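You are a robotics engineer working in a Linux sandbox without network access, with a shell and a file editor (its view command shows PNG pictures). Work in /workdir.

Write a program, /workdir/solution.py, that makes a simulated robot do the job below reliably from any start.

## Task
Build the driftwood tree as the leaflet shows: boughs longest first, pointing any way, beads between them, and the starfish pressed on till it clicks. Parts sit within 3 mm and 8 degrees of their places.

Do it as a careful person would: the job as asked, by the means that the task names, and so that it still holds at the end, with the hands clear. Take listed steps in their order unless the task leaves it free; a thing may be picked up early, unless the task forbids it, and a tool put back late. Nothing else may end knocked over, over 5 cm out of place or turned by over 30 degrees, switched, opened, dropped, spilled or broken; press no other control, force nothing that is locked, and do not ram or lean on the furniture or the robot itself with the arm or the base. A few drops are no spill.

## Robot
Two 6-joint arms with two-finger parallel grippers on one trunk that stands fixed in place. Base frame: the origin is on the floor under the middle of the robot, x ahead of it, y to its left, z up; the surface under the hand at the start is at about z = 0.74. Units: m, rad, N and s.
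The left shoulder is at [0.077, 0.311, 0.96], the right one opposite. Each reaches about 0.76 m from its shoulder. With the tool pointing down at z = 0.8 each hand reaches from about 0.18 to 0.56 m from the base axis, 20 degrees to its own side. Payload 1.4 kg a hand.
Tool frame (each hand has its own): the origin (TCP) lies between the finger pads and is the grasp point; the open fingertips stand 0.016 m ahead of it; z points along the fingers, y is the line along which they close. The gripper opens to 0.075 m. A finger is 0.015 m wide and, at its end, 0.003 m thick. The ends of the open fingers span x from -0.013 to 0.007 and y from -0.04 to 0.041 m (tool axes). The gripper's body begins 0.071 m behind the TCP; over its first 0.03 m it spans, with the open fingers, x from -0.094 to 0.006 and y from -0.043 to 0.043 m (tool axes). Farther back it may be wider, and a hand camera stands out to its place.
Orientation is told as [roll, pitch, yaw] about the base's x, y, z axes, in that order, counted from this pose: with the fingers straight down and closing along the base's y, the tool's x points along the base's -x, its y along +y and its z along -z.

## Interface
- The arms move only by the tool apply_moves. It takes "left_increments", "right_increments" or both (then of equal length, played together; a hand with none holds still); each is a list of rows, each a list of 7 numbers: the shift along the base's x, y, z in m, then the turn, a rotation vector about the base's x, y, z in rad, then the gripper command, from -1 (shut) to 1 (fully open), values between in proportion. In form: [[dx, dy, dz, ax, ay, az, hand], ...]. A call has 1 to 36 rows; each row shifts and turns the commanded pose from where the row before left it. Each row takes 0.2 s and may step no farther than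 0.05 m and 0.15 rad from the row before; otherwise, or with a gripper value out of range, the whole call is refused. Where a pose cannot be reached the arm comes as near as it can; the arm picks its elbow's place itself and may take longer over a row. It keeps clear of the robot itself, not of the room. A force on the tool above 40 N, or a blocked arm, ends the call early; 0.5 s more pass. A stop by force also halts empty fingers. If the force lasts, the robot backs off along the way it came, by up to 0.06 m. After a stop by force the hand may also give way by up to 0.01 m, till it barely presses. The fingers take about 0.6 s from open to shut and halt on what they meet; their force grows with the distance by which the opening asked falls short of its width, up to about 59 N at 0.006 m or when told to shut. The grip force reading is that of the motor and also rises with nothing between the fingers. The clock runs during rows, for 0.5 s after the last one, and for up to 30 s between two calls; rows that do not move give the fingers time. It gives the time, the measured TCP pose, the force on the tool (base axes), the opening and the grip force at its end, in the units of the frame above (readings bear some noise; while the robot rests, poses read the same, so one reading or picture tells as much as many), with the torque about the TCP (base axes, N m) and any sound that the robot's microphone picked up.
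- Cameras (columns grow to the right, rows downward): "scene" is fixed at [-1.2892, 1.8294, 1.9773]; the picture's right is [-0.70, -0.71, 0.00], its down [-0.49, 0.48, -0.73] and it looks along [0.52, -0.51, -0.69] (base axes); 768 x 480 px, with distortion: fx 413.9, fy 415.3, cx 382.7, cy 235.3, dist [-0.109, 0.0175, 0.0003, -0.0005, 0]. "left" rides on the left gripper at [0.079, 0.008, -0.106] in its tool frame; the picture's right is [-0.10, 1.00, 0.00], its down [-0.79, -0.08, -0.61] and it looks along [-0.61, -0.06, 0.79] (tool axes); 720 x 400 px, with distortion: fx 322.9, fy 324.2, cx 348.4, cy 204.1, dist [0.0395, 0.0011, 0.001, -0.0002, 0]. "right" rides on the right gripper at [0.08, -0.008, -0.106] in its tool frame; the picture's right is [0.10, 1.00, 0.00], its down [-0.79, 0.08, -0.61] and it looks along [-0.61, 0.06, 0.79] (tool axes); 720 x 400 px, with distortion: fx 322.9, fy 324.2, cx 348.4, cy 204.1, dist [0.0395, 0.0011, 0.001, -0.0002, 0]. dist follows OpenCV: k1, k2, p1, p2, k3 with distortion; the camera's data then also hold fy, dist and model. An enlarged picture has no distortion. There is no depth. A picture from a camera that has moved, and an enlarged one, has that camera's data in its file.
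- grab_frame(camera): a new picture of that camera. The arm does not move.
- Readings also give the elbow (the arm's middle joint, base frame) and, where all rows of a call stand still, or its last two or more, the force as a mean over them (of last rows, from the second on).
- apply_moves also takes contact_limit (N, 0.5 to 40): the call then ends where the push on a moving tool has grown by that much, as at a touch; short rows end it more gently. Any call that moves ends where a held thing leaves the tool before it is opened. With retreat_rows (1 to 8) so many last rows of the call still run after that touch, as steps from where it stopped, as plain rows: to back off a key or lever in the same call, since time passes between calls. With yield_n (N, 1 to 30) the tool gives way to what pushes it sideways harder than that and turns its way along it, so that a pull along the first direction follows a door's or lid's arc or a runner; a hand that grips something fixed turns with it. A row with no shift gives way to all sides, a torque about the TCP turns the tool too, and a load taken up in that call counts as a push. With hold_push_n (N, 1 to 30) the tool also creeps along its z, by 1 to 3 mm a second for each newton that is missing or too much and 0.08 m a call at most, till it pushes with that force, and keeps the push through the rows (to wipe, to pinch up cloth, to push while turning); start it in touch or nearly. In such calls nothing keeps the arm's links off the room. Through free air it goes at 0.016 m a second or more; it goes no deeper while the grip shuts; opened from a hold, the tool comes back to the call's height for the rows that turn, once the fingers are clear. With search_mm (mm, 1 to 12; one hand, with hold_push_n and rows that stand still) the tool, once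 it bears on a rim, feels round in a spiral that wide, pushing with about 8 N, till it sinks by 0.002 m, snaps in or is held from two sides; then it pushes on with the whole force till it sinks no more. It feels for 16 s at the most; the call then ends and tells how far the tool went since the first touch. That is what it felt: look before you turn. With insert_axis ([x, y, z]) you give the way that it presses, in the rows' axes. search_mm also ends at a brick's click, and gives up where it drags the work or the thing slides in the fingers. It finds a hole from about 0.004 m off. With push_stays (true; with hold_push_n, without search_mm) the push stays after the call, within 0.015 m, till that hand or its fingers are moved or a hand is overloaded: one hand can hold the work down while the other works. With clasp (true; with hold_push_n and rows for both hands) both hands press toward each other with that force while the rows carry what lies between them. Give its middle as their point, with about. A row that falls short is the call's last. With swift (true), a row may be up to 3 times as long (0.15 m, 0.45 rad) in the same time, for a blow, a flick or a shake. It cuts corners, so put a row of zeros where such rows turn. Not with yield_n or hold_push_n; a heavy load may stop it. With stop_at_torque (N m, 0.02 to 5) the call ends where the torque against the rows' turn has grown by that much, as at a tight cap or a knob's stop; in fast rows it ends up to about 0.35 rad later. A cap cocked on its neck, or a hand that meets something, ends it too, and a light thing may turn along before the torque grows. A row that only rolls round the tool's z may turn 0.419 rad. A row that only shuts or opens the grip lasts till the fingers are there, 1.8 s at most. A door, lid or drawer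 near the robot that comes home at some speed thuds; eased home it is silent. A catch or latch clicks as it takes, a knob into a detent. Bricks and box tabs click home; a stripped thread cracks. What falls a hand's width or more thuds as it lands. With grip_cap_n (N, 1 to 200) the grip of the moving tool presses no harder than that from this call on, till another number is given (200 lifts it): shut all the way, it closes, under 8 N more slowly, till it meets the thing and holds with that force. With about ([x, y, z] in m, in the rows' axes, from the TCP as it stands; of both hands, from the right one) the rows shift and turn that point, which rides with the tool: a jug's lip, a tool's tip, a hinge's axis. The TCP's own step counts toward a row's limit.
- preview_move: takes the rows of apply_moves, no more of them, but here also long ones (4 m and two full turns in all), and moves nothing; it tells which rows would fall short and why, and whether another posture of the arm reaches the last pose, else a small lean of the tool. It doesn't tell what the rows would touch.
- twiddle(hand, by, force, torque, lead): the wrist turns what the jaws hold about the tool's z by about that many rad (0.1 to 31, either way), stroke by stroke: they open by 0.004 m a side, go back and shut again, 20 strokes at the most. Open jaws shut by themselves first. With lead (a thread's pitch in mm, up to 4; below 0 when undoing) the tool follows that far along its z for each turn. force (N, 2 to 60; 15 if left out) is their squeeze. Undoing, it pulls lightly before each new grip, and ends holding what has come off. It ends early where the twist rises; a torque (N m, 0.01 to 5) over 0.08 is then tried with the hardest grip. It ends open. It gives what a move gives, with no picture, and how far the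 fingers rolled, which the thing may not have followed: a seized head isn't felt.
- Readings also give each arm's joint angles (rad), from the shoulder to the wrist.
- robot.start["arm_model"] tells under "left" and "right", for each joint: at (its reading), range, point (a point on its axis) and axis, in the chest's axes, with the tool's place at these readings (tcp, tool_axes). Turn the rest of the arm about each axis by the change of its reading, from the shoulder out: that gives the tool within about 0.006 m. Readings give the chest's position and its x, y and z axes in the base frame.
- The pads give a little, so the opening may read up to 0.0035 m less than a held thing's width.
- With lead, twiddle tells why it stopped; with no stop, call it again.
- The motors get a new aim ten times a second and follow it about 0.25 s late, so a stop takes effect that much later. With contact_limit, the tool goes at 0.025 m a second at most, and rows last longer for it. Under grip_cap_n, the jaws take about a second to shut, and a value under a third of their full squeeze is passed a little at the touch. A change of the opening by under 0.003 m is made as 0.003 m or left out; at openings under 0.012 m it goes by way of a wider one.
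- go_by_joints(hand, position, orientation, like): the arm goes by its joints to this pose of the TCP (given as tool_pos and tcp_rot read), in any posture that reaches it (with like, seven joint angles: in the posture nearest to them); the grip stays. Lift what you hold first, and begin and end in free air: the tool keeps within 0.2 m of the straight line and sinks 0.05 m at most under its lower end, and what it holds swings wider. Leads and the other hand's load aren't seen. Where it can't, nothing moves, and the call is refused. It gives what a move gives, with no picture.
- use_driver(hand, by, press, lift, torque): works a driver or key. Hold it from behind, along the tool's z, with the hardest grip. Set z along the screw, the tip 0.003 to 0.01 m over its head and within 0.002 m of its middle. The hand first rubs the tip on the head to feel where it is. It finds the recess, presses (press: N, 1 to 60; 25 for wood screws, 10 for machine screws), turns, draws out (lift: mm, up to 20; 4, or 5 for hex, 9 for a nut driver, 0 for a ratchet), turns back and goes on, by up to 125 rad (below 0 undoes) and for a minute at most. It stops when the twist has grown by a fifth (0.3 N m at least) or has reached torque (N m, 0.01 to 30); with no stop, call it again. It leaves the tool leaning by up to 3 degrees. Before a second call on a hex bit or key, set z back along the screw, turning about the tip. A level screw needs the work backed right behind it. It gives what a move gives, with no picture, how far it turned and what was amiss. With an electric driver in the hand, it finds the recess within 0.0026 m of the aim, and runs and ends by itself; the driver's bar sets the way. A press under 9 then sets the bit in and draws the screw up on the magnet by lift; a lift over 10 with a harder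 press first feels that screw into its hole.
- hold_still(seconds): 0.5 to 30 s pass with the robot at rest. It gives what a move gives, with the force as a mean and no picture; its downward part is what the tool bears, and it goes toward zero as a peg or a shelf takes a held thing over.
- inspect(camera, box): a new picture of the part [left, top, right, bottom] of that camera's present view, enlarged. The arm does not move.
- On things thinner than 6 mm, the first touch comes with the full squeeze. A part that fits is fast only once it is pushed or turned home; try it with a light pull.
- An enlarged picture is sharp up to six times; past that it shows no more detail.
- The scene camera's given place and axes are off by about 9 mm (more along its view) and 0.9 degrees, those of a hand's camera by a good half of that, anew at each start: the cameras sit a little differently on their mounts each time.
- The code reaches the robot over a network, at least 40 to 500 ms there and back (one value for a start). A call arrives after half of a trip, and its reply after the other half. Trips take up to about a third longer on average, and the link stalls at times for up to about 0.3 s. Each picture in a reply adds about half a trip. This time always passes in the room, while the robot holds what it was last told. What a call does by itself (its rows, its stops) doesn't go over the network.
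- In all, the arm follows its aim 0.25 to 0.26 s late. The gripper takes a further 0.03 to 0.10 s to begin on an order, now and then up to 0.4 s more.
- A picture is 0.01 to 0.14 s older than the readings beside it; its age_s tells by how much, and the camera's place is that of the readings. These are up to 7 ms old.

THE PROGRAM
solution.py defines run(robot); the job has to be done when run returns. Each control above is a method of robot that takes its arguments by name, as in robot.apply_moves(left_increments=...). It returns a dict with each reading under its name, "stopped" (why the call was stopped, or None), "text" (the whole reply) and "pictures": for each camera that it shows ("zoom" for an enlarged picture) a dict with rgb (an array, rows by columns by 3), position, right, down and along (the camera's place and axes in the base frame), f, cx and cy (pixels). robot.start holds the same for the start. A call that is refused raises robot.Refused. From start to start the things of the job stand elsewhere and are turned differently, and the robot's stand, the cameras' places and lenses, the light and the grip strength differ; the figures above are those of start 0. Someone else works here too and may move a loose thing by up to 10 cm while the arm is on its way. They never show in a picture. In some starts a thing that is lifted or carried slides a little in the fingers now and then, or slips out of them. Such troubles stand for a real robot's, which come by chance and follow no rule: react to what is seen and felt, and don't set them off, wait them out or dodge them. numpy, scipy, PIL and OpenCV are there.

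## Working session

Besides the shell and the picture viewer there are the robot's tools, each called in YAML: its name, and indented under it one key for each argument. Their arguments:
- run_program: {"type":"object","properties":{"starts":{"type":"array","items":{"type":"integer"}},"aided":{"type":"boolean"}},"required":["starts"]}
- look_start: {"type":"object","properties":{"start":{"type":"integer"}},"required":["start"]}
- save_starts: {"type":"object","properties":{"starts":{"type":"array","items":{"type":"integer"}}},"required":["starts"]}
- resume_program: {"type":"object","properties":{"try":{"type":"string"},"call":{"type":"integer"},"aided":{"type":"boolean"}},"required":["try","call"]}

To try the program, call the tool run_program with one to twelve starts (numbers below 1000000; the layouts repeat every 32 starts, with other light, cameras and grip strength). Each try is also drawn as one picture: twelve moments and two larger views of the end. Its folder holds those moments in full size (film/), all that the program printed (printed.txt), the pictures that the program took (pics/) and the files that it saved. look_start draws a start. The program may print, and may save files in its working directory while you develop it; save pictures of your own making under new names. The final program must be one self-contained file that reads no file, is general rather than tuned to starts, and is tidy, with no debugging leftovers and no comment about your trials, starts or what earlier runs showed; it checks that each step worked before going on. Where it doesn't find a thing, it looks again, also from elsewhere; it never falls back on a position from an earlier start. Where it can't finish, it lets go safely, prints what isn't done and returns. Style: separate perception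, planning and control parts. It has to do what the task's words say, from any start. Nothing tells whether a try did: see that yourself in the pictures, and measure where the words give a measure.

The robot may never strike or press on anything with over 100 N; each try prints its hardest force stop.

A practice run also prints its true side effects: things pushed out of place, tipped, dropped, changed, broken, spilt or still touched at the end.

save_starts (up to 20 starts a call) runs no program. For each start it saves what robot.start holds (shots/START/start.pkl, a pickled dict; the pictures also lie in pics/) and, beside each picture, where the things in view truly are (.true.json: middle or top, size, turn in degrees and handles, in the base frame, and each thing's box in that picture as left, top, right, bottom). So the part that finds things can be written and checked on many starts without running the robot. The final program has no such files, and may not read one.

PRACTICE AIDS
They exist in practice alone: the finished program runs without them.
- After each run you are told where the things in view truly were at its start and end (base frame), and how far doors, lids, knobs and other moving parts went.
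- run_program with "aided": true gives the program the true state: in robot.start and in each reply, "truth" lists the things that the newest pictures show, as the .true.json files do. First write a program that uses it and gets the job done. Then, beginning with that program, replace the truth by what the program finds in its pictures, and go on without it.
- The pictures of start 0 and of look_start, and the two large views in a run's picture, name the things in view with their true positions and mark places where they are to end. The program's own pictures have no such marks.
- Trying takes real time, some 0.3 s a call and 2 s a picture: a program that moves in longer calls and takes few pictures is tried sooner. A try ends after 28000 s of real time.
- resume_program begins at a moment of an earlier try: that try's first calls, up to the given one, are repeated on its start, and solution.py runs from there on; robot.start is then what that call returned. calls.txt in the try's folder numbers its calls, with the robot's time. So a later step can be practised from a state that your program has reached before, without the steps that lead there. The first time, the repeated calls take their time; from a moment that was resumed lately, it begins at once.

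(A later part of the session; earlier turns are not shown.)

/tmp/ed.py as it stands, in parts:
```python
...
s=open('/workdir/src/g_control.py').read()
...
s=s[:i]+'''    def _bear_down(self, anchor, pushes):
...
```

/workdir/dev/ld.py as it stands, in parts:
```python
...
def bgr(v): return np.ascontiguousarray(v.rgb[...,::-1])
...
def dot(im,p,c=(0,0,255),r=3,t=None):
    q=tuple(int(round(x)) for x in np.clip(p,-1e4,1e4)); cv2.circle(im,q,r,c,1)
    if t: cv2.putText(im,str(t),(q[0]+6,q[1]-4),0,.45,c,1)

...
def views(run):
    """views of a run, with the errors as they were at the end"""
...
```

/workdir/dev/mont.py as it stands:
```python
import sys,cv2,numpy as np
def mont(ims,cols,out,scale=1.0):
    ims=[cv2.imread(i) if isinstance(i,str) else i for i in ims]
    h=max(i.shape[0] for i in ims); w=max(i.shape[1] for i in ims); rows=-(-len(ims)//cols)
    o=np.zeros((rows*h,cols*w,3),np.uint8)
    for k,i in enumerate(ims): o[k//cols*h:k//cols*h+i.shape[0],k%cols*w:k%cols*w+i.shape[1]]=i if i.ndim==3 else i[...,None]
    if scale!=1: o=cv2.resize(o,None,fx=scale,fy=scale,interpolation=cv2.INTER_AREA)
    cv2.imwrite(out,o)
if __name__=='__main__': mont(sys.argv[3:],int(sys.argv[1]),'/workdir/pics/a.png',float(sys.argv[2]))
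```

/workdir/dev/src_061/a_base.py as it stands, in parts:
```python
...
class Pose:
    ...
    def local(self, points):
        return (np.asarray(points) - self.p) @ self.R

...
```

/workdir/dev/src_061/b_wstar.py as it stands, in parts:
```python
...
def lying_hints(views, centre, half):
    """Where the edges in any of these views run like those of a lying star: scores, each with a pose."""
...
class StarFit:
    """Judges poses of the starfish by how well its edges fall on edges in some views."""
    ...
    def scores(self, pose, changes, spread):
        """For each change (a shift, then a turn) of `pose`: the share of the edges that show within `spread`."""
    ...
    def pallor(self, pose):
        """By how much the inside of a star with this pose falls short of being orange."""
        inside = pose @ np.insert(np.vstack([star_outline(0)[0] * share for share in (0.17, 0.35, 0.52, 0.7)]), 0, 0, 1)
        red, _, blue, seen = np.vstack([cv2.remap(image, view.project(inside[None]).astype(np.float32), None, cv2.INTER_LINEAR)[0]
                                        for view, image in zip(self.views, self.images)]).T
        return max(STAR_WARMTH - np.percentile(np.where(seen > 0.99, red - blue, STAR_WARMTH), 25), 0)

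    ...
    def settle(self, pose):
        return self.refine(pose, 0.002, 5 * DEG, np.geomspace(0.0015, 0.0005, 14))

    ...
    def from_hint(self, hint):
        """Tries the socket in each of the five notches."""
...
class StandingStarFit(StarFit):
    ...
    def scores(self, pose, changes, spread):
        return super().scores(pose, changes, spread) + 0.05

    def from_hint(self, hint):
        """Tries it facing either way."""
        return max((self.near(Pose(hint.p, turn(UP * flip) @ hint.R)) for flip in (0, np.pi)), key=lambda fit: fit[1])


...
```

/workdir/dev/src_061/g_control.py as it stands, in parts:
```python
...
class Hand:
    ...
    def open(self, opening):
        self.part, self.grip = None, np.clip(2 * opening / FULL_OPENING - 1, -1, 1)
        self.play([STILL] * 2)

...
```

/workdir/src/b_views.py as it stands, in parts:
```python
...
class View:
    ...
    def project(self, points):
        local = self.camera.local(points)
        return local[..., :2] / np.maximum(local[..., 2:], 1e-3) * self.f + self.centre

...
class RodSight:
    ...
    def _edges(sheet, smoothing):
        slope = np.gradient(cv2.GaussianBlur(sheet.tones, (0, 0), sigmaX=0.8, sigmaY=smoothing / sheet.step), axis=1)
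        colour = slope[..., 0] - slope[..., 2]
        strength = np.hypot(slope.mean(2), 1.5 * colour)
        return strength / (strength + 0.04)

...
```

```bash
cd /workdir; cat src/i_job.py
```

```text
# ======================================================================================
# The job
# ======================================================================================

TRIES = 14  # for each step
SEARCHES = 3  # of the whole table that may be in vain
PRESSES = (20, 25, 30)  # the forces with which the starfish is pressed, one after the other
SQUEEZES = {"bough": 60, "star": 15, "bead": 20}


class Builder:
    def __init__(self, robot):
        self.mishaps = (Setback, robot.Refused, ValueError, IndexError)  # the last two, of a picture that shows nothing usable
        self.bench = Bench()
        self.crew = Crew(robot, self.bench)
        self.scout = Scout(self.crew)
        self.last_seen = WORK_MIDDLE  # where a part that has gone missing was last
        self.vain_searches = 0
        self.surveyed = self.clicked = False

    # ---- choosing a part ----

    def choose(self):
        """A plan for the next part, or for one that has to be moved first."""
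        bench = self.bench
        wanted = bench.wanted()
        for part in [part for part in bench.parts if not part.certain and (part in wanted or part.kind == "star")]:
            self.scout.examine(part)
        if not bench.wanted() and not self.scout.search(self.last_seen, bench.wanted):
            self.vain_searches += 1
            raise Setback(f"the next {bench.next_kind} is not to be found")
        plan = plan_next(self.crew.arms, bench)
        if plan is None:
            places = np.array([part.pose.p for part in bench.wanted()])
            for part in bench.parts:
                part.failures.clear()
            for part in [part for part in bench.parts if np.linalg.norm(places - part.pose.p, axis=1).min() < 0.12]:
                self.scout.examine(part)
            raise Setback(f"the next {bench.next_kind} cannot be taken as it lies")
        if not plan.part.certain:
            self.scout.examine(plan.part)
            return self.choose()
        return plan

    # ---- taking it, and laying it down ----

    def confirm(self, part, view):
        self.last_seen = part.pose.p
        if not self.scout.sight(part, view):
            part.certain = False
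            raise Setback(f"the {part.kind} is not where it was")

    def take(self, hand, plan):
        bench, part, grasp = self.bench, plan.part, plan.grasp
        hand.open(approach_opening(part))
        part.marks = []
        view = self.scout.look_before_taking(hand, part, facing(part.pose @ grasp))
        if view is not None:
            self.confirm(part, view)
        self.crew.go(hand, before_grasp(part.pose @ grasp))
        if not part.is_standing_star:  # which shows edge on from here
            self.confirm(part, hand.look(corners(part.pose.p, [0.045, 0.045, 0.008])))
        is_due = part in bench.wanted() or not plan.on_rod
        if not (is_due and can_reach(hand.arm, part, part.pose, grasp, shrunk(bench.blocks([part]), 0.002))):
            raise Setback(f"the {part.kind} does not lie as it seemed")
        tool = part.pose @ grasp
        part.certain = False
        hand.arrive(tool.shifted(UP * 0.022), np.array([0.0015, 0.0015, 0.006]), 3)
        hand.arrive(tool, 0.001, 3, leeway=0.004, contact_limit=8)
        hand.close_on(part, SQUEEZES.get(part.kind, SQUEEZES["bead"]))
        if not hand.holds_well:
            hand.open(approach_opening(part))
            raise Setback(f"the fingers have no good grip on the {part.kind}")
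        bench.parts.remove(part)
        if part.kind == "bough":
            bench.vacated.append((part.pose.p - UP * part.height, bearing(part.pose.R[:, 0])))
        hand.move(hand.pose.shifted(UP * APPROACH))

    def set_down(self, hand, goal):
        """Lowers the held part as it was grasped; if it has turned in the fingers since, the table turns it back.
        Tells whether it has got down."""
        tool = goal @ hand.grasp
        self.crew.go(hand, tool.shifted(UP * APPROACH))
        hand.arrive(tool.shifted(UP * 0.015), np.array([0.003, 0.003, 0.006]), 2, leeway=APPROACH, contact_limit=10)
        hand.move(tool.shifted(-UP * 0.002), contact_limit=5)
        return hand.pose.p[2] < tool.p[2] + 0.012

    def lay_down(self, hand, goal):
        part, is_put_back = hand.part, goal is hand.part.pose
        is_down = self.set_down(hand, goal)
        if not is_down and "robot's body" in hand.reply["text"]:
            goal = goal.shifted([0.012, 0, 0])
            is_down = self.set_down(hand, goal)
        if not (is_down or is_put_back):
            raise Setback(f"the {part.kind} does not get down to the table")
        part.pose, part.floor = goal, part.floor + goal.p[2] - part.pose.p[2]
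        part.rests.append(goal)
        self.bench.parts.append(part)
        hand.open(approach_opening(part))
        hand.move(before_grasp(hand.pose))

    # ---- on the rod ----

    def line_up(self, hand, axes):
        """Moves the held part till its hole is just over the rod's tip. Gives the tool's pose at which the two would meet."""
        tip = self.bench.tip
        for attempt in range(6):
            if hand.part.is_lying_star and attempt < 3:
                self.scout.gauge_lean(hand)
                axes = righted(hand.arm, axes, hand.held, hand.mouth, self.bench)
                if (axes @ hand.held.R)[2, 2] < np.cos(15 * DEG):
                    raise Setback("the starfish has turned too far in the fingers")
            self.scout.gauge(hand)
            offset = hand.pose @ hand.mouth - tip
            L('offset', offset * 1e3); tr()  # DEV
            meeting = Pose.placing(hand.mouth, tip, axes)
            is_over = np.linalg.norm(offset[:2]) < 0.0013 + 0.0002 * attempt and 0.002 < offset[2] < 2 * HOVER
            if is_over and hand.pose.is_near(meeting, np.inf, 2.5 * DEG):
                return meeting
            hand.arrive(meeting.shifted(UP * HOVER), np.array([0.0007, 0.0007, 0.004]), 2)
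        raise Setback(f"the {hand.part.kind} cannot be lined up with the rod")

    @staticmethod
    def lower(hand, goal):
        """Tells whether the hand has got down to `goal`. If not, it no longer pushes."""
        ran = hand.move(goal, contact_limit=6, pace=GENTLE / 2)
        if ran and hand.pose.p[2] > goal.p[2] + 0.007:
            L('wiggle', (hand.pose.p - goal.p) * 1e3)  # DEV
            ran = hand.wiggle(goal)
        lag = hand.pose.p - goal.p
        L('lower', lag * 1e3)  # DEV
        if ran and np.linalg.norm(lag) > 0.009:
            hand.move(hand.pose.shifted(UP * lag[2]))
        return np.linalg.norm(lag) <= 0.009

    def thread(self, hand, goal):
        bench, part = self.bench, hand.part
        meeting = Pose.placing(hand.mouth, bench.tip, (goal @ hand.grasp).R)
        fall = free_fall(hand.arm, part, hand.grasp, goal, bench, bench.blocks())
        self.crew.go(hand, meeting.shifted(UP * 3 * HOVER))
        for _ in range(2):
            hand.arrive(meeting.shifted(UP * 1.5 * HOVER), np.array([0.002, 0.002, 0.004]), 2)
            meeting = self.line_up(hand, meeting.R)
            if self.lower(hand, meeting.shifted(-UP * ENTRY)) or self.is_on_rod(hand) and not hand.holds_well:
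                break
        else:
            hand.arrive(meeting.shifted(UP * 2 * HOVER), 0.004)
            raise Setback(f"the {part.kind} does not go on the rod")
        self.crew.park(hand.other)
        depth = max(bench.tip[2] - (goal.p[2] - part.height) - fall, ENTRY)
        for stage in np.linspace(ENTRY, depth, int((depth - ENTRY) / 0.04 + 1.95))[1:]:
            if not self.lower(hand, meeting.shifted(-UP * stage)):
                break
        self.let_go(hand)

    def is_on_rod(self, hand):
        mouth = hand.pose @ hand.mouth
        return np.linalg.norm((mouth - self.bench.tip)[:2]) < 0.02 and mouth[2] < self.bench.tip[2] - 0.006

    def let_go(self, hand):
        """Opens the fingers, and sees whether what they had has become a part of the tree or where else it is."""
        bench, part, pose = self.bench, hand.part, hand.pose @ hand.held
        self.last_seen = pose.p
        hand.open(approach_opening(part))
        hand.withdraw()
        if np.linalg.norm((pose.p - bench.tip)[:2]) < 0.03:
            seat = ROD_TOP - STAR_SEAT if part.kind == "star" else bench.seat
            part.pose = Pose(bench.rod(seat + part.height), turn(UP * bearing(pose.R[:, 0])))
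            bench.tree.append(part)
            if part.kind == "star" or self.scout.stack_reaches(hand, bench.seat, part.height / 2):
                return
            bench.tree.pop()
        count = sum(other.kind == part.kind for other in bench.parts)
        self.scout.search(pose.p, lambda: sum(other.kind == part.kind for other in bench.parts) > count)

    def press_star(self):
        """Presses on the starfish's shoulders, harder each time, till it clicks."""
        bench, star = self.bench, self.bench.tree[-1]
        hand = self.crew.hand_of(plan_press(self.crew.arms, star, bench.blocks([star]))[0])
        self.crew.park(hand.other)
        seen = self.scout.star_on_rod(hand, star)
        tool = plan_press([hand.arm], star, bench.blocks([star]))[1]
        above, tolerance = tool.shifted(UP * 0.012), np.array([0.001, 0.001, 0.005])
        hand.open(STRADDLE)
        self.crew.go(hand, before_press(tool))
        hand.arrive(above, tolerance, 3)
        for force in PRESSES:
            hand.move(tool.shifted(-UP * 0.004))
            borne, self.clicked = hand.press(force)
            L('press', force, borne, self.clicked)  # DEV
            hand.arrive(above, tolerance * [3, 3, 1], 3)
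            if self.clicked or not borne:
                break
        hand.move(before_press(tool))
        if not (self.clicked or borne or seen):
            bench.tree.pop()
        if not self.clicked:
            raise Setback("the starfish has not clicked home")

    # ---- the whole ----

    def free_hands(self):
        """Puts down what the hands still hold after a setback."""
        for hand in self.crew.hands:
            if hand.part and (hand.emptied or self.is_on_rod(hand)):
                self.let_go(hand)
            elif hand.part:
                self.lay_down(hand, hand.part.pose)
            elif hand.pose.p[2] < BOARD_Z + APPROACH:
                hand.move(hand.pose.shifted(UP * APPROACH))

    def carry_out(self, plan):
        hand = self.crew.hand_of(plan.arm)
        try:
            self.take(hand, plan)
            (self.thread if plan.on_rod else self.lay_down)(hand, plan.goal)
        except Setback:
            plan.part.failures += [(plan.arm, pose @ plan.grasp) for pose in (plan.part.pose, plan.goal)]
            raise

    def step(self):
        self.free_hands()
        if not self.surveyed:
            self.scout.survey()
            self.surveyed = True
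            self.bench.sort_boughs(); inventory(self); save(self)  # DEV
        elif len(self.bench.tree) == len(ORDER):
            self.press_star()
        elif not self.bench.tip_certain:
            self.scout.locate_rod()
        else:
            plan = self.choose()
            L('plan', len(self.bench.tree), plan.part.kind, '%.3f' % plan.part.length, plan.part.pose.p, plan.arm.side, plan.on_rod, plan.grasp.p)  # DEV
            self.carry_out(plan)

    def attempt(self, action):
        try:
            action()
        except self.mishaps as mishap:
            print(f"With {len(self.bench.tree)} parts on the rod: {mishap}.")
            L('SETBACK', mishap)  # DEV

    def build(self):
        tries = collections.Counter()
        while not self.clicked and tries[len(self.bench.tree)] < TRIES and self.vain_searches < SEARCHES:
            tries[len(self.bench.tree)] += 1
            self.attempt(self.step)

    def clear_away(self):
        self.attempt(self.free_hands)
        for hand in self.crew.hands if self.bench.tip is not None else ():
            self.attempt(functools.partial(self.crew.park, hand))


def run(robot):
    builder = Builder(robot)
    builder.build()
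    builder.clear_away()
    if builder.clicked:
        print("The tree is built, and the starfish has clicked home.")
    else:
        print("Not done:", *(f"{kind}," for kind in ORDER[len(builder.bench.tree):]), "pressing the starfish home.")
```

```bash
cd /workdir; cat dev/t60.py dev/t64.py dev/t65.py dev/ld.py dev/s.sh; ls runs | tail -20
```

```text
exec(open('/workdir/dev/ld.py').read())
V=views(sys.argv[1]); G=eval(sys.argv[2]); I=eval(sys.argv[3]); ims=[]
guess=Pose(np.array(G[:3]),turn(UP*G[3]*DEG))
for i in I:
    v=V[i]; f=StarFit([v]); p,s=f.near(guess); im=bgr(v).copy()
    pts=f._edges(p.local(v.camera.p))[0]
    for q in v.project(p@pts): dot(im,q,(255,0,0),1)
    cv2.putText(im,'%d %.2f'%(i,s),(5,20),0,.7,(0,0,255),2); ims.append(im)
mont(ims,3,'/workdir/pics/a.png',.7)
exec(open('/workdir/dev/ld.py').read())
import time
OUT=[]
def L(*a): OUT.append('%s%s/%s'%('S' if a[2] else 'l',a[0][-4:],a[3][4:]))
for run in sys.argv[1:]:
  V=views(run); t0=time.time(); T=[(t['centre'],t['yaw']) for v in V[:32] for t in v.truth or [] if 'star' in t['name']][-1]
  W=[v for v in V[:32] if v.f<1000 and '_rod_tip_marks' not in v.who and 'survey' in v.who]; OUT.clear()
  p=find_star(W,STAR_GLIMPSED); print(run,T[0][2],'miss',p and round(np.linalg.norm((p.p-T[0])[:2])*1e3),p and is_upright(p),*OUT,'%.0fs'%(time.time()-t0),flush=True)
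exec(open('/workdir/dev/ld.py').read())
OUT=[]
def L(*a): OUT.append('%s%s'%('S' if a[2] else 'l',a[3][5:]))
for run in sys.argv[1:]:
  V=views(run); E=[v for v in V if '_place_star' in v.who]; o=[]
  while len(E)>=3:
    W,E=E[:3],E[3:]
    if W[2].n!=W[0].n+2: continue
    c=np.mean(W[0].points,0); OUT.clear(); p=find_star(W,STAR_SHOWN,c,(.07,.07)); o.append(' '.join(OUT)+('' if p and not is_upright(p) else ' !!'))
  print(run,' | '.join(o),flush=True)
import pickle,glob,sys,os
sys.path.insert(0,'/workdir/dev')
for _f in sorted(glob.glob('/workdir/src/*.py')): exec(compile(open(_f).read(),_f,'exec'))
from mont import mont
np.set_printoptions(linewidth=200,suppress=True,precision=4)
STARTS=[0,2,3,4,5,6,9,11,14,16,17,19]
def load(s):
    run=f'/workdir/runs/009_start{s}'; d=pickle.load(open(run+'/log.pkl','rb')); files=sorted(glob.glob(run+'/pics/*zoom.png'))
    arms={k:Arm(d['start'],k) for k in SIDES}; V=[]
    for f,v in zip(files,d['views']):
        w=View(dict(v['pic'],rgb=cv2.imread(f)[...,::-1].copy()),arms[v['side']],v['joints'],v['opening']); w.tag=v['tag']; w.side=v['side']; w.truth=v['truth']; w.box=v['box']; w.other=v['other']; V.append(w)
    return d,arms,V
def bgr(v): return np.ascontiguousarray(v.rgb[...,::-1])
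def loadgt(s):
    d,arms,V=load(s); G=pickle.load(open('/workdir/dev/gtcal.pkl','rb'))
    for k in SIDES: arms[k].errors=np.r_[G[s,k],np.zeros(len(arms[k].errors)-12)]
    for v in V: v.update()
    return d,arms,V
def runload(run,final=True):
    run=run if '/' in run else '/workdir/runs/'+run
    d=pickle.load(open(run+'/log.pkl','rb')); files=sorted(glob.glob(run+'/pics/*zoom.png'),key=lambda f:int(os.path.basename(f).split('_')[0]))[-len(d['views']):]
    arms={k:Arm(d['start'],k) for k in SIDES}; V=[]
    for v in d['views']:
        if final and len(v['errors'])==len(Arm.ERROR_SPREAD): arms[v['side']].errors=v['errors'].copy()
    for i,(f,v) in enumerate(zip(files,d['views'])):
        w=View(dict(v['pic'],rgb=cv2.imread(f)[...,::-1].copy()),arms[v['side']],v['joints'],v['opening']); w.n=i
        for k in('who','side','truth','call','points'): setattr(w,k,v[k])
        V.append(w)
    return d,arms,V
def dot(im,p,c=(0,0,255),r=3,t=None):
    q=tuple(int(round(x)) for x in np.clip(p,-1e4,1e4)); cv2.circle(im,q,r,c,1)
    if t: cv2.putText(im,str(t),(q[0]+6,q[1]-4),0,.45,c,1)

import types
_m = types.ModuleType('sol'); sys.modules['sol'] = _m
for _k, _v in list(globals().items()):
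    if isinstance(_v, type): setattr(_m, _k, _v)
def views(run):
    """views of a run, with the errors as they were at the end"""
    run=run if '/' in run else '/workdir/runs/'+run
    d=pickle.load(open(run+'/log.pkl','rb')); files=sorted(glob.glob(run+'/pics/*zoom.png'),key=lambda f:int(os.path.basename(f).split('_')[0]))[-len(d['views']):]; V=[]
    for i,(f,v) in enumerate(zip(files,d['views'])):
        w=View(dict(v['pic'],rgb=cv2.imread(f)[...,::-1].copy()),v['arm'],v['joints'],v['opening']); w.n=i
        for k in v:
            if k not in ('pic','arm','joints','opening'): setattr(w,k,v[k])
        V.append(w)
    return V
def state(path):
    u = pickle.Unpickler(open(path if path[0]=='/' else '/workdir/runs/'+path, 'rb')); u.persistent_load = lambda k: None
    return u.load()
#!/bin/bash
# s.sh RUN [from call] [to call]: the log without moves and pictures, but with stops and sounds
awk -v a=${2:-0} -v b=${3:-99999} '{n=substr($1,2)+0; if ($1 !~ /^\[/ || (n>=a && n<=b)) print}' /workdir/runs/$1/log.txt | grep -v " pic " | awk '!/ mv / || /stopped|heard|left the/' | cut -c1-${W:-210}
054_start25
055_start20
055_start23
056_start23
057_start109
057_start23
058_start26
058_start27
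058_start28
058_start29
058_start30
058_start31
059_start26
059_start58
060_start26
060_start90
061_start26
061_start31
061_start58
061_start63
```

```bash
cd /workdir; dev/s.sh 061_start63 2>/dev/null | grep -n -i "hint\|star\|SETBACK\|refit\|lean\|upright" | cut -c1-200 | head -60; cat runs/058_start31/printed.txt | head -20
```

```text
8:[66]   hint 0.40 [0.476 0.064 0.754] False fit 0.63 [0.4764 0.0646 0.7557] [ 0.94  0.26 -0.23]
10:[66]    star [0.4764 0.0646 0.7557] 43 floor 0.7480 0 0.030 []
27:[72]   hint 0.43 [0.4784 0.0666 0.754 ] False fit 0.59 [0.4755 0.0655 0.7558] [ 0.93  0.25 -0.25]
28:[72]   hint 0.25 [0.4484 0.0666 0.781 ] True fit 0.47 [0.4522 0.064  0.7844] [0. 0. 1.]
125:[260] SETBACK the fingers have no good grip on the teal
313:[549] plan 15 star 0.030 [0.4755 0.0655 0.7558] left False [ 0.0067  0.     -0.029 ]
314:[552]   refit 0.65 miss 0.9
315:[554]   refit 0.64 miss 0.7
316:[572]   hint 0.39 [0.2723 0.1299 0.754 ] False fit 0.28 [0.2753 0.1267 0.7493] [ 0.97 -0.03 -0.22]
317:[579]   hint 0.35 [0.2743 0.1259 0.754 ] False fit 0.50 [0.2749 0.1269 0.7476] [ 0.98 -0.05 -0.2 ]
318:[579] plan 15 star 0.030 [0.2749 0.1269 0.7476] left True [ 0.007  0.    -0.028]
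319:[583]   refit 0.65 miss 1.0
320:[585]   refit 0.65 miss 2.1
321:[596]   lean 0.68 [ 0.2157 -1.734  18.7212] [ 1.7403 -0.034 ]
331:[603]   lean 0.67 [-0.8084 -1.0899 -1.7212] [ 2.8027 -0.6448]
341:[609]   lean 0.69 [0.364  0.7712 2.3184] [-0.8216  0.3894]
352:[618]   upright 0.66 [-0.4151 -0.8463 -1.3869] 0.988114636461856 -177.94776602489378
353:[624]  mv l 21 _send/_bear_down/press/press_star d [ 4.9 -2.4 25.6] p [0.4735, 0.1924, 1.0291] F [-0.4, -0.4, 0.5] w 0.0257 0.1 heard: snap
With 5 parts on the rod: the fingers have no good grip on the teal.
With 15 parts on the rod: the next star cannot be taken as it lies.
With 15 parts on the rod: the next star cannot be taken as it lies.
With 15 parts on the rod: the next star cannot be taken as it lies.
With 15 parts on the rod: the next star cannot be taken as it lies.
With 15 parts on the rod: the star is not where it was.
The tree is built, and the starfish has clicked home.
```

```bash
cd /workdir; cat > dev/t68.py <<'E'
exec(open('/workdir/dev/ld.py').read())
V=views(sys.argv[1]); E=[v for v in V if '_place_star' in v.who and v.call>int(sys.argv[2])]
print([(v.n,v.call,v.side) for v in E])
ims=[]
for k in range(0,len(E),3):
    W=E[k:k+3]; c=np.mean(W[0].points,0)
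    for sc,h in sorted(lying_hints(W,c,(.07,.07)),key=lambda s:-s[0])[:1]:
        f=StarFit(W); p,s=f.from_hint(h); print(sc,s,f.pallor(p),p.p,p.R[:,2],p.R[:,0],[round(StarFit([v]).scores(p,np.zeros((1,6)),.0008)[0],2) for v in W],[round(StarFit([v]).settle(p)[1],2) for v in W],[round(StarFit([v]).pallor(p),2) for v in W])
        for v in W:
            im=bgr(v).copy()
            for q in v.project(p@f._edges(p.local(v.camera.p))[0]): dot(im,q,(255,0,0),1)
            ims.append(im)
mont(ims,3,'/workdir/pics/a.png',.7)
E
python3 dev/t68.py 061_start63 560
```

```text
[(148, 568, 'left'), (149, 570, 'left'), (150, 572, 'left'), (151, 575, 'right'), (152, 577, 'right'), (153, 579, 'right')]
0.39114636 0.4478444711858174 0.33407542 [0.2753 0.1267 0.7493] [ 0.9746 -0.0291 -0.222 ] [0.2236 0.0848 0.971 ] [np.float64(0.64), np.float64(0.6), np.float64(0.11)] [np.float64(0.65), np.float64(0.63), np.float64(0.1)] [0, 0, np.float32(0.34)]
0.35001612 0.5004519964982326 0 [0.2749 0.1269 0.7476] [ 0.979  -0.0493 -0.1976] [0.201  0.0777 0.9765] [np.float64(0.64), np.float64(0.35), np.float64(0.51)] [np.float64(0.66), np.float64(0.43), np.float64(0.62)] [0, 0, 0]
```

View /workdir/pics/a.png

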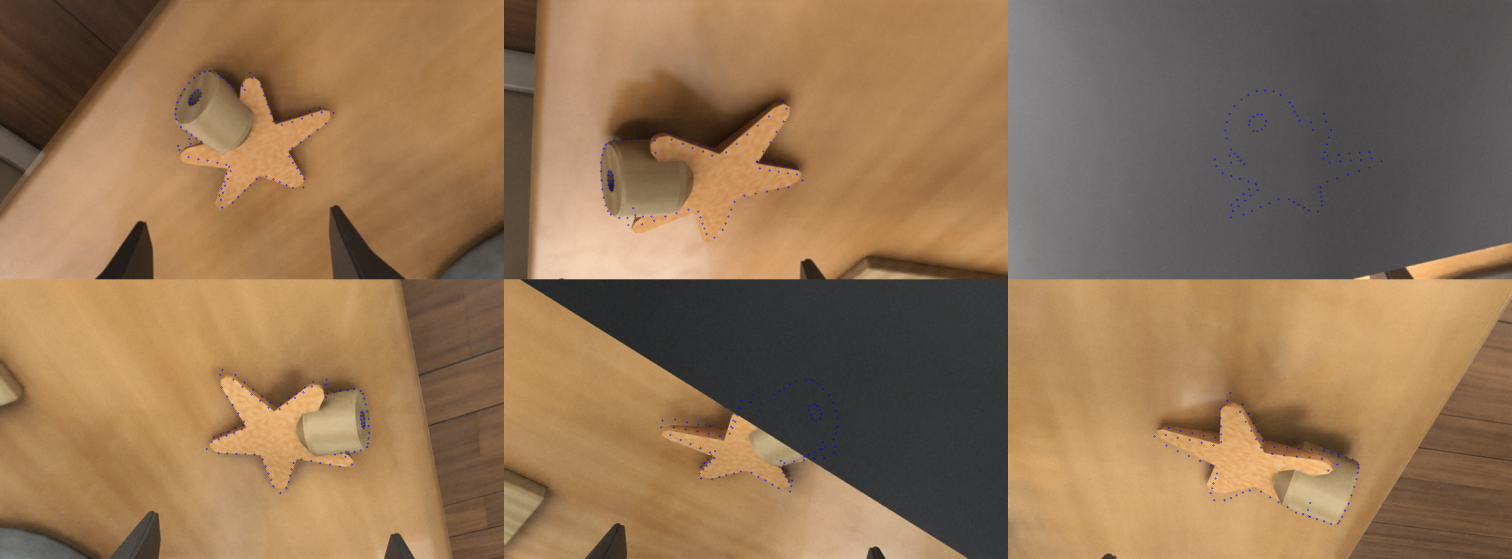

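```bash
cd /workdir; cat > /tmp/t.py <<'E'
exec(open('/workdir/dev/ld.py').read())
V=views('061_start63')
for i in range(148,154):
    v=V[i]; print(i,v.side,v.camera.p.round(3),v.camera.R[:,2].round(2),v.joints.round(2), [k for k in vars(v)] if i==148 else '')
E
python3 /tmp/t.py; cat src/g_control.py
```

```text
148 left [0.193 0.194 0.917] [ 0.54 -0.51 -0.67] [0.75 0.17 2.3  0.48 1.62 0.07] ['rgb', 'f', 'centre', 'arm', 'joints', 'opening', 'reading', 'tool', 'camera', 'n', 'side', 'who', 'call', 'errors', 'truth', 'points']
149 left [0.217 0.275 0.868] [ 0.28 -0.9  -0.34] [ 0.55 -0.15  2.73  0.09  1.26 -0.57] 
150 left [0.131 0.174 0.88 ] [ 0.83 -0.34 -0.43] [ 0.88 -0.06  2.62  0.17  1.84  0.51] 
151 right [0.225 0.03  0.92 ] [ 0.28  0.69 -0.67] [ 1.1   0.92  1.07  1.02  1.56 -0.06] 
152 right [0.151 0.046 0.879] [ 0.71  0.54 -0.45] [1.16 0.66 1.6  0.55 1.8  0.48] 
153 right [ 0.283 -0.037  0.866] [-0.12  0.93 -0.34] [ 0.99  0.57  1.79  0.37  1.23 -0.61] 


# ======================================================================================
# Control
# ======================================================================================

GENTLE, BRISK = 0.002, 0.007  # by how much one row's step may differ from the step before
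STILL = np.zeros(6)
FEELING = 3.0  # the force with which a hand feels for what it is to press
GOOD_GRIPS = {"bough": (0.018, 0.03), "two arms": (0.03, 0.052), "one arm": (0.006, 0.016), "bead or socket": (0.0203, 0.027)}  # openings


def eased(poses, pace):
    """Poses along the same way, one for each row, whose steps grow and shrink smoothly."""
    shifts = [b.p - a.p for a, b in zip(poses, poses[1:])]
    spins = [turn_between(a.R, b.R) for a, b in zip(poses, poses[1:])]
    ends = np.cumsum([0] + [max(np.linalg.norm(shift), 0.25 * np.linalg.norm(spin), 1e-6) for shift, spin in zip(shifts, spins)])
    count = int(np.pi * max(np.sqrt(ends[-1] / 2 / pace), ends[-1] / 0.07)) + 1
    stations = np.interp(ends[-1] * (1 - np.cos(np.arange(1, count + 1) * np.pi / count)) / 2, ends, np.arange(len(ends)))
    pieces = np.minimum(stations.astype(int), len(shifts) - 1)
    return [Pose(poses[i].p + shifts[i] * share, turn(spins[i] * share) @ poses[i].R) for i, share in zip(pieces, stations - pieces)]


class Hand:
    """Moves one arm, works its fingers and takes its camera's pictures. Poses are true poses."""

    def __init__(self, robot, side):
        self.robot, self.side = robot, side
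        self.arm = Arm(robot.start, side)
        self.other = None
        self.grip = 1.0
        self.part = None
        self.held = None  # the pose of that part in the tool's frame
        self.grasp = None  # the tool's pose in that part's frame when the fingers had just closed
        self.trail = collections.deque(maxlen=5)  # where its latest legs through free air began
        self._note(robot.start)

    def _note(self, reply):
        self.reply, self.reading = reply, read_pose(reply, self.side)
        self.joints = np.array(reply[self.side + "_joint angles"])[Arm.JOINTS]
        self.opening = reply[self.side + "_gripper_width"]
        self.force = np.array(reply[self.side + "_contact_force"])

    @property
    def pose(self):
        return self.arm.true_pose(self.reading, self.joints)

    @property
    def shape(self):
        if self.part is None:
            return Shape(self.arm, self.opening)
        balls = self.part.balls()
        return Shape(self.arm, self.opening, [np.column_stack([self.held @ balls[:, :3], balls[:, 3]])])

    @property
    def mouth(self):
        """The lower end of the held part's hole, in the tool's frame."""
        return self.held @ (-UP * self.part.height)

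    @property
    def holds_well(self):
        gripped = "bough" if self.part.kind == "bough" else "bead or socket"
        if self.part.is_lying_star:
            gripped = "one arm" if self.held.inverse().p[2] > 0 else "two arms"
        least, most = GOOD_GRIPS[gripped]
        return least < self.opening < most

    @property
    def emptied(self):
        """Whether the fingers have lost the part that they had."""
        return self.part is not None and self.opening < 0.004

    def _send(self, steps, **options):
        rows = [[*map(float, step), float(self.grip)] for step in steps]
        reply = self.robot.apply_moves(**{self.side + "_increments": rows}, **options)
        self._note(reply)
        self.other._note(reply)
        for hand in (self, self.other):
            if hand.emptied:
                raise Setback(f"the {hand.part.kind} has slipped out of the {hand.side} hand")
        return not (reply["stopped"] or "out of reach" in reply["text"])

    def play(self, steps, **options):
        """Plays shifts and turns. Tells whether they ran to their end."""
        ran = all(self._send(steps[first:first + 36], **options) for first in range(0, len(steps), 36))
        if not ran and self.part and not self.holds_well:
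            self._send([STILL] * 3)  # a stop halts the fingers too; if they are empty, they close now
        return ran

    def follow(self, *legs, pace=GENTLE, **options):
        """Goes through the poses of each leg, and comes softly to rest at its end."""
        start = self.pose
        here, steps = self.arm.reading_at(start), []
        for leg in legs:
            for pose in eased([start, *leg], pace):
                for there in here.way_to(self.arm.reading_at(pose), 0.048, 0.145):
                    steps.append(np.r_[there.p - here.p, turn_between(here.R, there.R)])
                    here = there
            start = leg[-1]
        return self.play(steps + [STILL] * (1 if pace <= GENTLE else 3), **options)

    def move(self, goal, **options):
        return self.follow([goal], **options)

    def arrive(self, goal, tolerance, tries=4, leeway=0.0, **options):
        """Moves to `goal`, and takes up what the soft joints have left of the way. It may be stopped within `leeway` of it."""
        for _ in range(tries):
            near = abs(goal.p - self.pose.p) < tolerance
            if near.all() and np.linalg.norm(turn_between(self.pose.R, goal.R)) < 1.2 * DEG:
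                return
            if not self.move(goal.shifted(UP * (self.pose.p - goal.p) * near), **options):
                if np.linalg.norm(goal.p - self.pose.p) < leeway:
                    return
                raise Setback(f"the {self.side} hand was stopped on its way")

    def withdraw(self):
        """Draws the fingers back along their length, less far where the arm cannot fold any more."""
        poses = [self.pose.shifted(-self.pose.R[:, 2] * back) for back in (0.05, 0.04, 0.03, 0.02)]
        self.move(next((pose for pose in poses if self.arm.slack(pose) > 0), poses[-1]))

    def wiggle(self, goal):
        """Keeps the downward push, and goes twice round a small circle over `goal` to free what sticks."""
        middle = goal.shifted(UP * (self.pose.p - goal.p))
        circle = [middle.shifted(0.0035 * level(facing(goal) + angle)) for angle in np.arange(4, 21) * 45 * DEG]
        return self.follow(circle + [middle], pace=GENTLE / 6)

    def _bear_down(self, anchor, pushes):
        """Goes through these downward pushes, one a row. The joints give way under them, so they are aimed past their places.
        What the tool has strayed sideways or turned from the reading `anchor` is taken up."""
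        aims = [self.arm.chain(self.joints + self.arm.lag_under(self.joints, -UP * push))[0] for push in pushes]
        strayed = np.r_[(anchor.p - self.reading.p) * [1, 1, 0], turn_between(self.reading.R, anchor.R)]
        steps = [np.r_[b.p - a.p, turn_between(a.R, b.R)] + strayed / (len(aims) - 1) for a, b in zip(aims, aims[1:])]
        return self.play(steps + [STILL])

    def press(self, force):
        """Feels whether the tool rests on something. If so, presses down on that and lets up again.
        Tells whether it has been borne, and whether something clicked."""
        anchor = self.reading
        push = FEELING if self._bear_down(anchor, np.linspace(0, FEELING, 4)) else 0.0
        if anchor.p[2] - self.reading.p[2] > 0.015:
            return False, False
        is_let_up = self._bear_down(anchor, np.r_[np.linspace(push, force, 10), force, np.linspace(force, 0, 10)])
        clicked = any(sound in self.reply["text"] for sound in ("click", "snap"))
        if not is_let_up and self.force[2] > FEELING:
            self._bear_down(anchor, np.linspace(self.force[2], 0, 10))
        return True, clicked

    def open(self, opening):
        self.part, self.grip = None, np.clip(2 * opening / FULL_OPENING - 1, -1, 1)
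        self.play([STILL] * 2)

    def close_on(self, part, force):
        self.grip = -1.0
        self.play([STILL] * 2, grip_cap_n=force)
        held = self.pose.inverse() @ part.pose
        self.part, self.held = part, Pose(held.p * [1, 0, 1], held.R)  # the fingers have centred it
        self.grasp = self.held.inverse()

    def look(self, points=None):
        """A picture that takes in these points, or all that the camera sees."""
        low, high = np.zeros(2), self.arm.frame_size
        if points is not None:
            local = (self.pose @ self.arm.mount).local(points)
            pixels = local[:, :2] / np.maximum(local[:, 2:], 0.02) * self.arm.lens[0] + self.arm.lens[1:]
            low = np.clip(pixels.min(0), 0, self.arm.frame_size - [120, 66])
            high = np.clip(pixels.max(0), low + [120, 66], self.arm.frame_size)
        reply = self.robot.inspect(camera=self.side, box=[int(edge) for edge in (*low, *high)])
        view = View(reply["pictures"]["zoom"], self.arm, self.joints, self.opening)
        self.reading = view.reading
        return view


class Crew:
    """Takes the two hands through free air, one at a time."""

    def __init__(self, robot, bench):
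        self.bench = bench
        self.hands = left, right = [Hand(robot, side) for side in SIDES]
        left.other, right.other = right, left
        self.arms = [hand.arm for hand in self.hands]

    def hand_of(self, arm):
        return self.hands[self.arms.index(arm)]

    def nearest_first(self, place):
        """The hands that are free."""
        return sorted((hand for hand in self.hands if hand.part is None), key=lambda hand: np.linalg.norm(place - hand.arm.shoulder))

    def _travel(self, hand, goal):
        """Tells whether there was a free way."""
        blocks = hand.other.shape.blocks(hand.other.pose, 0.02)
        if clearance(hand.shape.at(goal), blocks) < 0.025:
            return False
        legs = plan_route(hand.shape, hand.pose, goal, blocks + self.bench.blocks(rod_margin=0.02), hand.trail)
        if legs is None:
            return False
        hand.trail.extend([hand.pose] + [leg[-1] for leg in legs[:-1]])
        arrived = hand.follow(*legs, pace=BRISK / 2 if hand.part else BRISK)
        if hand.reply["stopped"]:
            raise Setback(f"the {hand.side} arm was stopped on its way")
        return arrived

    def reach(self, hand, goal):
        """Takes a hand to `goal` if there is a way. The other one makes room if it has to and is free."""
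        return self._travel(hand, goal) or (hand.other.part is None and self._travel(hand.other, rest_pose(hand.other.side))
                                            and self._travel(hand, goal))

    def go(self, hand, goal):
        if not self.reach(hand, goal):
            raise Setback(f"the {hand.side} hand has no free way")

    def park(self, hand):
        if np.linalg.norm(hand.pose.p - rest_pose(hand.side).p) > 0.02:
            self.go(hand, rest_pose(hand.side))

    def look_at(self, hand, target, half, heading, elevation, distance):
        """A view of the box round `target`; None if the hand cannot get to a place for it."""
        blocks = self.bench.blocks(rod_margin=0.02) + (hand.other.shape.blocks(hand.other.pose, 0.04) if hand.other.part else [])
        pose = viewpoint(hand.arm, target, heading, elevation, distance, blocks)
        if pose is None or not self.reach(hand, pose):
            return None
        return hand.look(corners(target, half))
```

```bash
cd /workdir; cat src/e_plan.py; sed -n 560,582p runs/061_start63/calls.txt | cut -c1-150
```

```text
# ======================================================================================
# Planning: what is in the way, and ways round it
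# ======================================================================================

def gaps(balls, blocks):
    """For each block, its smallest gap to these balls (x, y, z, radius)."""
    blocks = np.asarray(blocks)
    start, span = blocks[:, :2], blocks[:, 2:4] - blocks[:, :2]
    offsets = balls[:, None, :2] - start
    share = np.clip((offsets * span).sum(2) / np.maximum((span * span).sum(1), 1e-9), 0, 1)
    sideways = np.linalg.norm(offsets - share[..., None] * span, axis=2) - blocks[:, 4]
    upright = np.maximum(blocks[:, 5] - balls[:, 2:3], balls[:, 2:3] - blocks[:, 6])
    outside = np.hypot(np.maximum(sideways, 0), np.maximum(upright, 0))
    return np.min(outside + np.minimum(np.maximum(sideways, upright), 0) - balls[:, 3:], 0)


def clearance(balls, blocks):
    return gaps(balls, blocks).min()


@functools.lru_cache(maxsize=None)
def finger_balls(opening):
    """Balls that fill the two fingers, in the tool's frame."""
    rows = []
    for depth in (0.002, 0.006, 0.012, 0.02, 0.03, 0.043, 0.058, 0.075):
        radius, z = 0.0015 + 0.16 * depth, FINGERTIP[2] - depth
        for y in (opening / 2 + radius, -opening / 2 - radius):
            rows.append(row_of_balls([0.006 - radius, y, z], [-0.005 - 0.8 * depth + radius, y, z], radius, 0.002 + 1.5 * radius))
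    return np.vstack(rows)


BODY_BALLS = np.vstack([row_of_balls([x, -0.05, -0.087], [x, 0.05, -0.087], 0.016, 0.014) for x in (-0.079, -0.056, -0.032, -0.009)]
                       + [row_of_balls([-0.09, -0.04, -0.075], [-0.09, 0.04, -0.075], 0.004, 0.007),
                          row_of_balls([-0.044, 0, -0.12], [-0.044, 0, -0.17], 0.042, 0.03),
                          row_of_balls([0.0, 0, -0.135], [0.06, 0, -0.135], 0.02, 0.02)])


class Shape:
    """An arm with its hand and what that holds, as balls."""

    def __init__(self, arm, opening=FULL_OPENING, load=()):
        self.arm = arm
        self.fingers = finger_balls(round(opening, 3))
        self.body = np.vstack([BODY_BALLS, [*(arm.mount @ np.array([0, 0, -0.01])), 0.024]])
        self.whole = np.vstack([self.fingers, self.body, *load])

    def at(self, pose, balls=None):
        balls = self.whole if balls is None else balls
        placed = np.column_stack([pose @ balls[:, :3], balls[:, 3]])
        joints = self.arm.joints_at(pose)
        if joints is None or balls is self.fingers:
            return placed
        elbow, wrist, motor = self.arm.chain(joints)[1][2:5]
        outward = unit(motor - pose @ self.arm.wrist_in_tool)
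        return np.vstack([placed, row_of_balls(elbow, wrist, 0.04, 0.04), row_of_balls(motor, motor + 0.028 * outward, 0.036, 0.03)])

    def clears_trunk(self, pose):
        """The robot judges that by its readings."""
        return clearance(self.at(self.arm.reading_at(pose), self.body), TRUNK) > 0.006

    def blocks(self, pose, margin=0.0):
        coarse = np.vstack([self.whole[self.whole[:, 3] > 0.008], self.fingers[:8]])
        return [block(ball, ball, ball[3] + margin, ball[2] - ball[3] - margin, ball[2] + ball[3] + margin)
                for ball in self.at(pose, coarse)]


def joint_way(arm, start, goal, step=0.02):
    """Poses from `start` to `goal` along a straight line in joint angles, which keeps within their limits."""
    first, last = arm.joints_at(start), arm.joints_at(goal)
    if first is None or last is None:
        return start.way_to(goal, step, 0.1)
    coarse = [arm.chain(joints)[0] for joints in np.linspace(first, last, 6)]
    pace = max(max(np.linalg.norm(b.p - a.p), np.linalg.norm(turn_between(a.R, b.R)) / 3) for a, b in zip(coarse, coarse[1:]))
    return [arm.chain(joints)[0] for joints in np.linspace(first, last, int(5 * pace / step) + 2)[1:-1]] + [goal]


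def rest_pose(side):
    sense = 1 if side == "left" else -1
    return Pose(np.array([0.27, sense * 0.38, 1.03]), tool_axes(sense * 5 * DEG, 18 * DEG))


def detours(arm, pose):
    """Poses that an arm might pass on its way from or to this one."""
    back = unit((arm.shoulder - pose.p) * [1, 1, 0])
    shifts = [(0.05, 0, 0), (0.02, 0.07, 0), (0.12, 0.02, 0), (0.08, 0.12, 0), (max(1.06 - pose.p[2], 0.03), 0.1, 0)]
    shifts += [(rise, retreat, aside) for rise, retreat in ((0.03, 0), (0.12, 0), (0.2, 0.05), (0.03, 0.16)) for aside in (0.07, -0.07)]
    places = [pose.p + UP * rise + back * retreat + np.cross(UP, back) * aside for rise, retreat, aside in shifts]
    return ([Pose(place, pose.R) for place in places]
            + [Pose(place, tool_axes(bearing(place - arm.shoulder), 50 * DEG)) for place in places[2:]])


def plan_route(shape, start, goal, blocks, trail, margin=0.02):
    """Legs that lead from `start` to `goal` clear of the blocks, if need be by poses of its trail; None if there are none."""
    arm = shape.arm
    margins = np.minimum(np.min([gaps(shape.at(pose), blocks) for pose in (start, goal)], 0) - 0.004, margin)

    def is_clear(pose):
        return np.all(gaps(shape.at(pose), blocks) > margins)

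    @functools.cache
    def leg(first, last):
        way = joint_way(arm, stops[first], stops[last])
        return way if all(map(is_clear, way[::3] + way)) else None

    stops = [start, goal]
    if leg(0, 1):
        return [leg(0, 1)]
    stops += [pose for pose in (rest_pose(arm.side), *trail, *detours(arm, start), *detours(arm, goal))
              if arm.slack(pose) > 2 * DEG and is_clear(pose)]
    lengths = np.array([[np.linalg.norm(a.p - b.p) + 0.05 * np.linalg.norm(a.R - b.R) + 0.05 for b in stops] for a in stops])
    for _ in range(400):
        before, route = csgraph.dijkstra(lengths, indices=0, return_predecessors=True)[1], [1]
        while route[0] > 0:
            route.insert(0, before[route[0]])
        if route[0] < 0:
            break
        barred = next((pair for pair in zip(route, route[1:]) if not leg(*pair)), None)
        if barred is None:
            return [leg(*pair) for pair in zip(route, route[1:])]
        lengths[barred] = lengths[barred[::-1]] = np.inf
    return None


def watch_posts(arm, tip, blocks):
    """Poses within reach and clear of the blocks whose camera sees the rod's tip from below, from one side to the other."""
    shape, posts = Shape(arm), []
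    for heading in bearing(tip - arm.shoulder) + np.arange(-7, 8) * 10 * DEG:
        poses = (arm.aimed(tip, heading, -elevation * DEG, distance, below * DEG)
                 for elevation, distance, below in ((22, 0.24, 16), (22, 0.28, 0), (22, 0.33, 0), (19, 0.3, -12)))
        posts += itertools.islice((pose for pose in poses if arm.slack(pose) > 4 * DEG and clearance(shape.at(pose), blocks) > 0.025), 1)
    return posts


def viewpoint(arm, target, heading, elevation, distance, blocks):
    """A pose within reach and clear of the blocks whose camera sees `target` as nearly as may be this way."""
    shape = Shape(arm)
    changes = itertools.product((0, -1, 1, -2, 2, -3, 3, -4, 4), (0, -1, 1, -2, 2, -3, -4, -5), (0, 1, 2, 3, 4))
    for swing, rise, back in sorted(changes, key=lambda change: np.linalg.norm(change)):
        steepness = abs(elevation) + rise * 6 * DEG
        pose = arm.aimed(target, heading + swing * 9 * DEG, np.copysign(steepness, elevation), distance + back * 0.03)
        if (steepness > 15 * DEG and arm.slack(pose) > 4 * DEG and clearance(shape.at(pose), blocks) > 0.025
                and shape.clears_trunk(pose) and clearance(row_of_balls(pose @ arm.mount.p, target, 0.01, 0.02), TRUNK) > 0):
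            return pose
    return None
560 1528.8 s apply_moves
561 1532.2 s apply_moves
562 1539.3 s apply_moves
563 1542.7 s apply_moves
564 1544.9 s apply_moves
565 1546.1 s apply_moves
566 1549.5 s apply_moves
567 1553.2 s apply_moves
568 1553.2 s inspect
569 1556.8 s apply_moves
570 1556.9 s inspect
571 1560.8 s apply_moves
572 1560.9 s inspect
573 1566.6 s apply_moves
574 1573.6 s apply_moves
575 1573.7 s inspect
576 1577.2 s apply_moves
577 1577.3 s inspect
578 1581.4 s apply_moves
579 1581.5 s inspect
580 1583.7 s apply_moves
581 1590.4 s apply_moves
582 1594.8 s apply_moves
```

```bash
cd /workdir; ls runs/061_start63/film | head -20; python3 - <<'E'
import cv2,glob
f=sorted(glob.glob('/workdir/runs/061_start63/film/*'))
im=cv2.imread(f[-2]); print(im.shape); cv2.imwrite('/workdir/pics/a.png',im)
E
sed -n 1,140p src/b_views.py
```

```text
00_0s.png
01_41s.png
02_93s.png
03_196s.png
04_286s.png
05_404s.png
06_573s.png
07_800s.png
08_1038s.png
09_1286s.png
10_1504s.png
11_1709s.png
(400, 640, 3)


# ======================================================================================
# Perception: pictures, and what is found in them
# ======================================================================================

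def blurred(image, sigma):
    return cv2.GaussianBlur(image, (0, 0), sigma)


def peak_offset(values):
    """Where the parabola through three neighbouring values peaks, counted from the middle one."""
    before, middle, after = values
    return float(np.clip((after - before) / max(2 * (2 * middle - before - after), 1e-9), -0.5, 0.5))


def finger_outline(opening, sense):
    """The corners of one finger in the tool's frame."""
    end, root = FINGERTIP[2], FINGERTIP[2] - FINGER_LENGTH
    points = np.array([[x, y, end] for x in (0.005, -0.006) for y in (0.0, 0.003)]
                      + [[x, y, root] for x in (0.008, -0.078) for y in (0.0, 0.031)])
    return (points + [0, opening / 2, 0]) * [1, sense, 1]


class View:
    """An undistorted picture of a hand's camera, with the best estimate of where it was taken from."""

    def __init__(self, picture, arm, joints, opening):
        self.rgb = np.asarray(picture["rgb"])
        self.f, self.centre = picture["f"], np.array([picture["cx"], picture["cy"]])
        self.arm, self.joints, self.opening = arm, joints, opening
        self.reading = picture_pose(picture) @ arm.told_mount.inverse()
        self.update()

    def update(self):
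        self.tool = self.arm.true_pose(self.reading, self.joints)
        self.camera = self.tool @ self.arm.mount

    def project(self, points):
        local = self.camera.local(points)
        return local[..., :2] / np.maximum(local[..., 2:], 1e-3) * self.f + self.centre

    def rays(self, pixels):
        flat = (np.asarray(pixels, float) - self.centre) / self.f
        return unit(np.concatenate([flat, np.ones_like(flat[..., :1])], -1)) @ self.camera.R.T

    def on_plane(self, pixels, point, normal=UP):
        rays = self.rays(pixels)
        return self.camera.p + rays * ((point - self.camera.p) @ normal / (rays @ normal))[..., None]

    def grain(self, point, normal=UP):
        """The length of a pixel, the long way, on a surface through `point`."""
        sight = point - self.camera.p
        return (sight @ sight) / max(abs(sight @ normal), 1e-6) / self.f

    def tones(self):
        """The logarithms of the colours, whose differences do not depend on the exposure."""
        return np.log(self.rgb.astype(np.float32) + 8)

    def covered(self, solids):
        """Which pixels these convex solids, each given by its corners, take up."""
        mask = np.zeros(self.rgb.shape[:2], np.uint8)
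        for solid in solids:
            outline = cv2.convexHull(np.clip(self.project(solid), -3e4, 3e4).round().astype(np.int32))
            cv2.fillConvexPoly(mask, outline, 1)
        return mask > 0

    def own_hand(self):
        body = corners(np.array([-0.043, 0, -0.09]), [0.052, 0.075, 0.021])
        return [self.tool @ solid for solid in (finger_outline(self.opening, 1), finger_outline(self.opening, -1), body)]


class Sheet:
    """A view redrawn to scale on a rectangle in space, whose rows follow one another along `down`."""

    def __init__(self, view, centre, down, right, half, step, hidden=None):
        self.centre, self.down, self.right, self.step = centre, down, right, step
        self.middle = np.round(np.array(half) / step).astype(int)
        self.u, self.v = (np.arange(-count, count + 1) * step for count in self.middle)
        self.points = centre + self.u[:, None, None] * down + self.v[None, :, None] * right
        pixels = view.project(self.points).astype(np.float32)
        tones, excess = view.tones(), step * view.f / np.linalg.norm(centre - view.camera.p)
        self.tones = cv2.remap(blurred(tones, 0.4 * excess) if excess > 1.5 else tones, pixels, None,
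                               cv2.INTER_LINEAR, borderMode=cv2.BORDER_REPLICATE)
        clear = ~view.covered(view.own_hand() if hidden is None else hidden)
        self.seen = cv2.remap(clear.astype(np.uint8), pixels, None, cv2.INTER_NEAREST) > 0

    @staticmethod
    def flat(view, centre, half, step, heading=0.0):
        return Sheet(view, centre, level(heading), level(heading + np.pi / 2), half, step)

    def place(self, row, column):
        return self.centre + ((row - self.middle[0]) * self.down + (column - self.middle[1]) * self.right) * self.step

    def well_seen(self, margin):
        """Where all within `margin` is in plain sight."""
        return cv2.distanceTransform(np.pad(self.seen, 1).astype(np.uint8), cv2.DIST_L2, 3)[1:-1, 1:-1] * self.step > margin

    def peaks(self, response, threshold, spacing):
        """The local maxima of a response, as (row, column) between the pixels."""
        highest = ndimage.maximum_filter(response, int(spacing / self.step) | 1)
        found = np.argwhere(((response == highest) & (response > threshold))[1:-1, 1:-1]) + 1
        return [(i + peak_offset(response[i - 1:i + 2, j]), j + peak_offset(response[i, j - 1:j + 2])) for i, j in found]


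def find_fingertips(views):
    """The pixels of the two open fingertips in whole pictures taken before different backgrounds."""
    tones = [blurred(view.tones(), 0.5) for view in views]
    warmth = [1.4 * image[..., 0] - image[..., 2] - 0.4 * np.median(image[:len(image) // 3, :, 0]) for image in tones]
    backdrop = np.max(warmth, 0).astype(np.float32)
    view, zoom, tips = views[0], 4, []
    for sense in (-1, 1):
        expected = view.project(view.tool @ (FINGERTIP + [0, sense * view.opening / 2, 0])).round().astype(int)
        left, top = expected - [45, 65]
        window = cv2.resize(backdrop[top:top + 150, left:left + 90], None, fx=zoom, fy=zoom, interpolation=cv2.INTER_CUBIC)
        dark = window < (np.percentile(window[-10 * zoom:], 30) + np.median(window[:50 * zoom])) / 2
        labels = cv2.connectedComponents(dark.astype(np.uint8))[1]
        rooted = labels[-1][labels[-1] > 0]
        if not len(rooted):
            raise Setback("a fingertip is not to be seen")
        rows, columns = np.nonzero(labels == np.bincount(rooted).argmax())
        end = rows < rows.min() + 2 * zoom
        tips.append((np.array([columns[end].mean(), rows.min() - 0.5]) + 0.5) / zoom - 0.5 + [left, top])
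    return np.array(tips)


def find_stone(views):
    """The middle of the stand's stone: a grey patch with warm-coloured table all round it."""
    step, scores = 0.004, []
    radius = np.hypot(*np.mgrid[-25:26, -25:26]) * step
    for view in views:
        sheet = Sheet.flat(view, np.array([0.45, 0.0, STONE_Z - 0.01]), (0.32, 0.55), step)
        seen = sheet.seen.astype(np.float32)
        warmth = (sheet.tones[..., 0] - sheet.tones[..., 2]) * seen
        means, shares = [], []
        for area in (radius < 0.055, (radius > 0.082) & (radius < 0.1)):
            kernel = (area / area.sum()).astype(np.float32)
            shares.append(cv2.filter2D(seen, -1, kernel, borderType=cv2.BORDER_CONSTANT))
            means.append(cv2.filter2D(warmth, -1, kernel, borderType=cv2.BORDER_CONSTANT) / np.maximum(shares[-1], 1e-3))
        scores.append(np.where(np.minimum(*shares) > 0.55, means[1] - means[0], 0.0))
```

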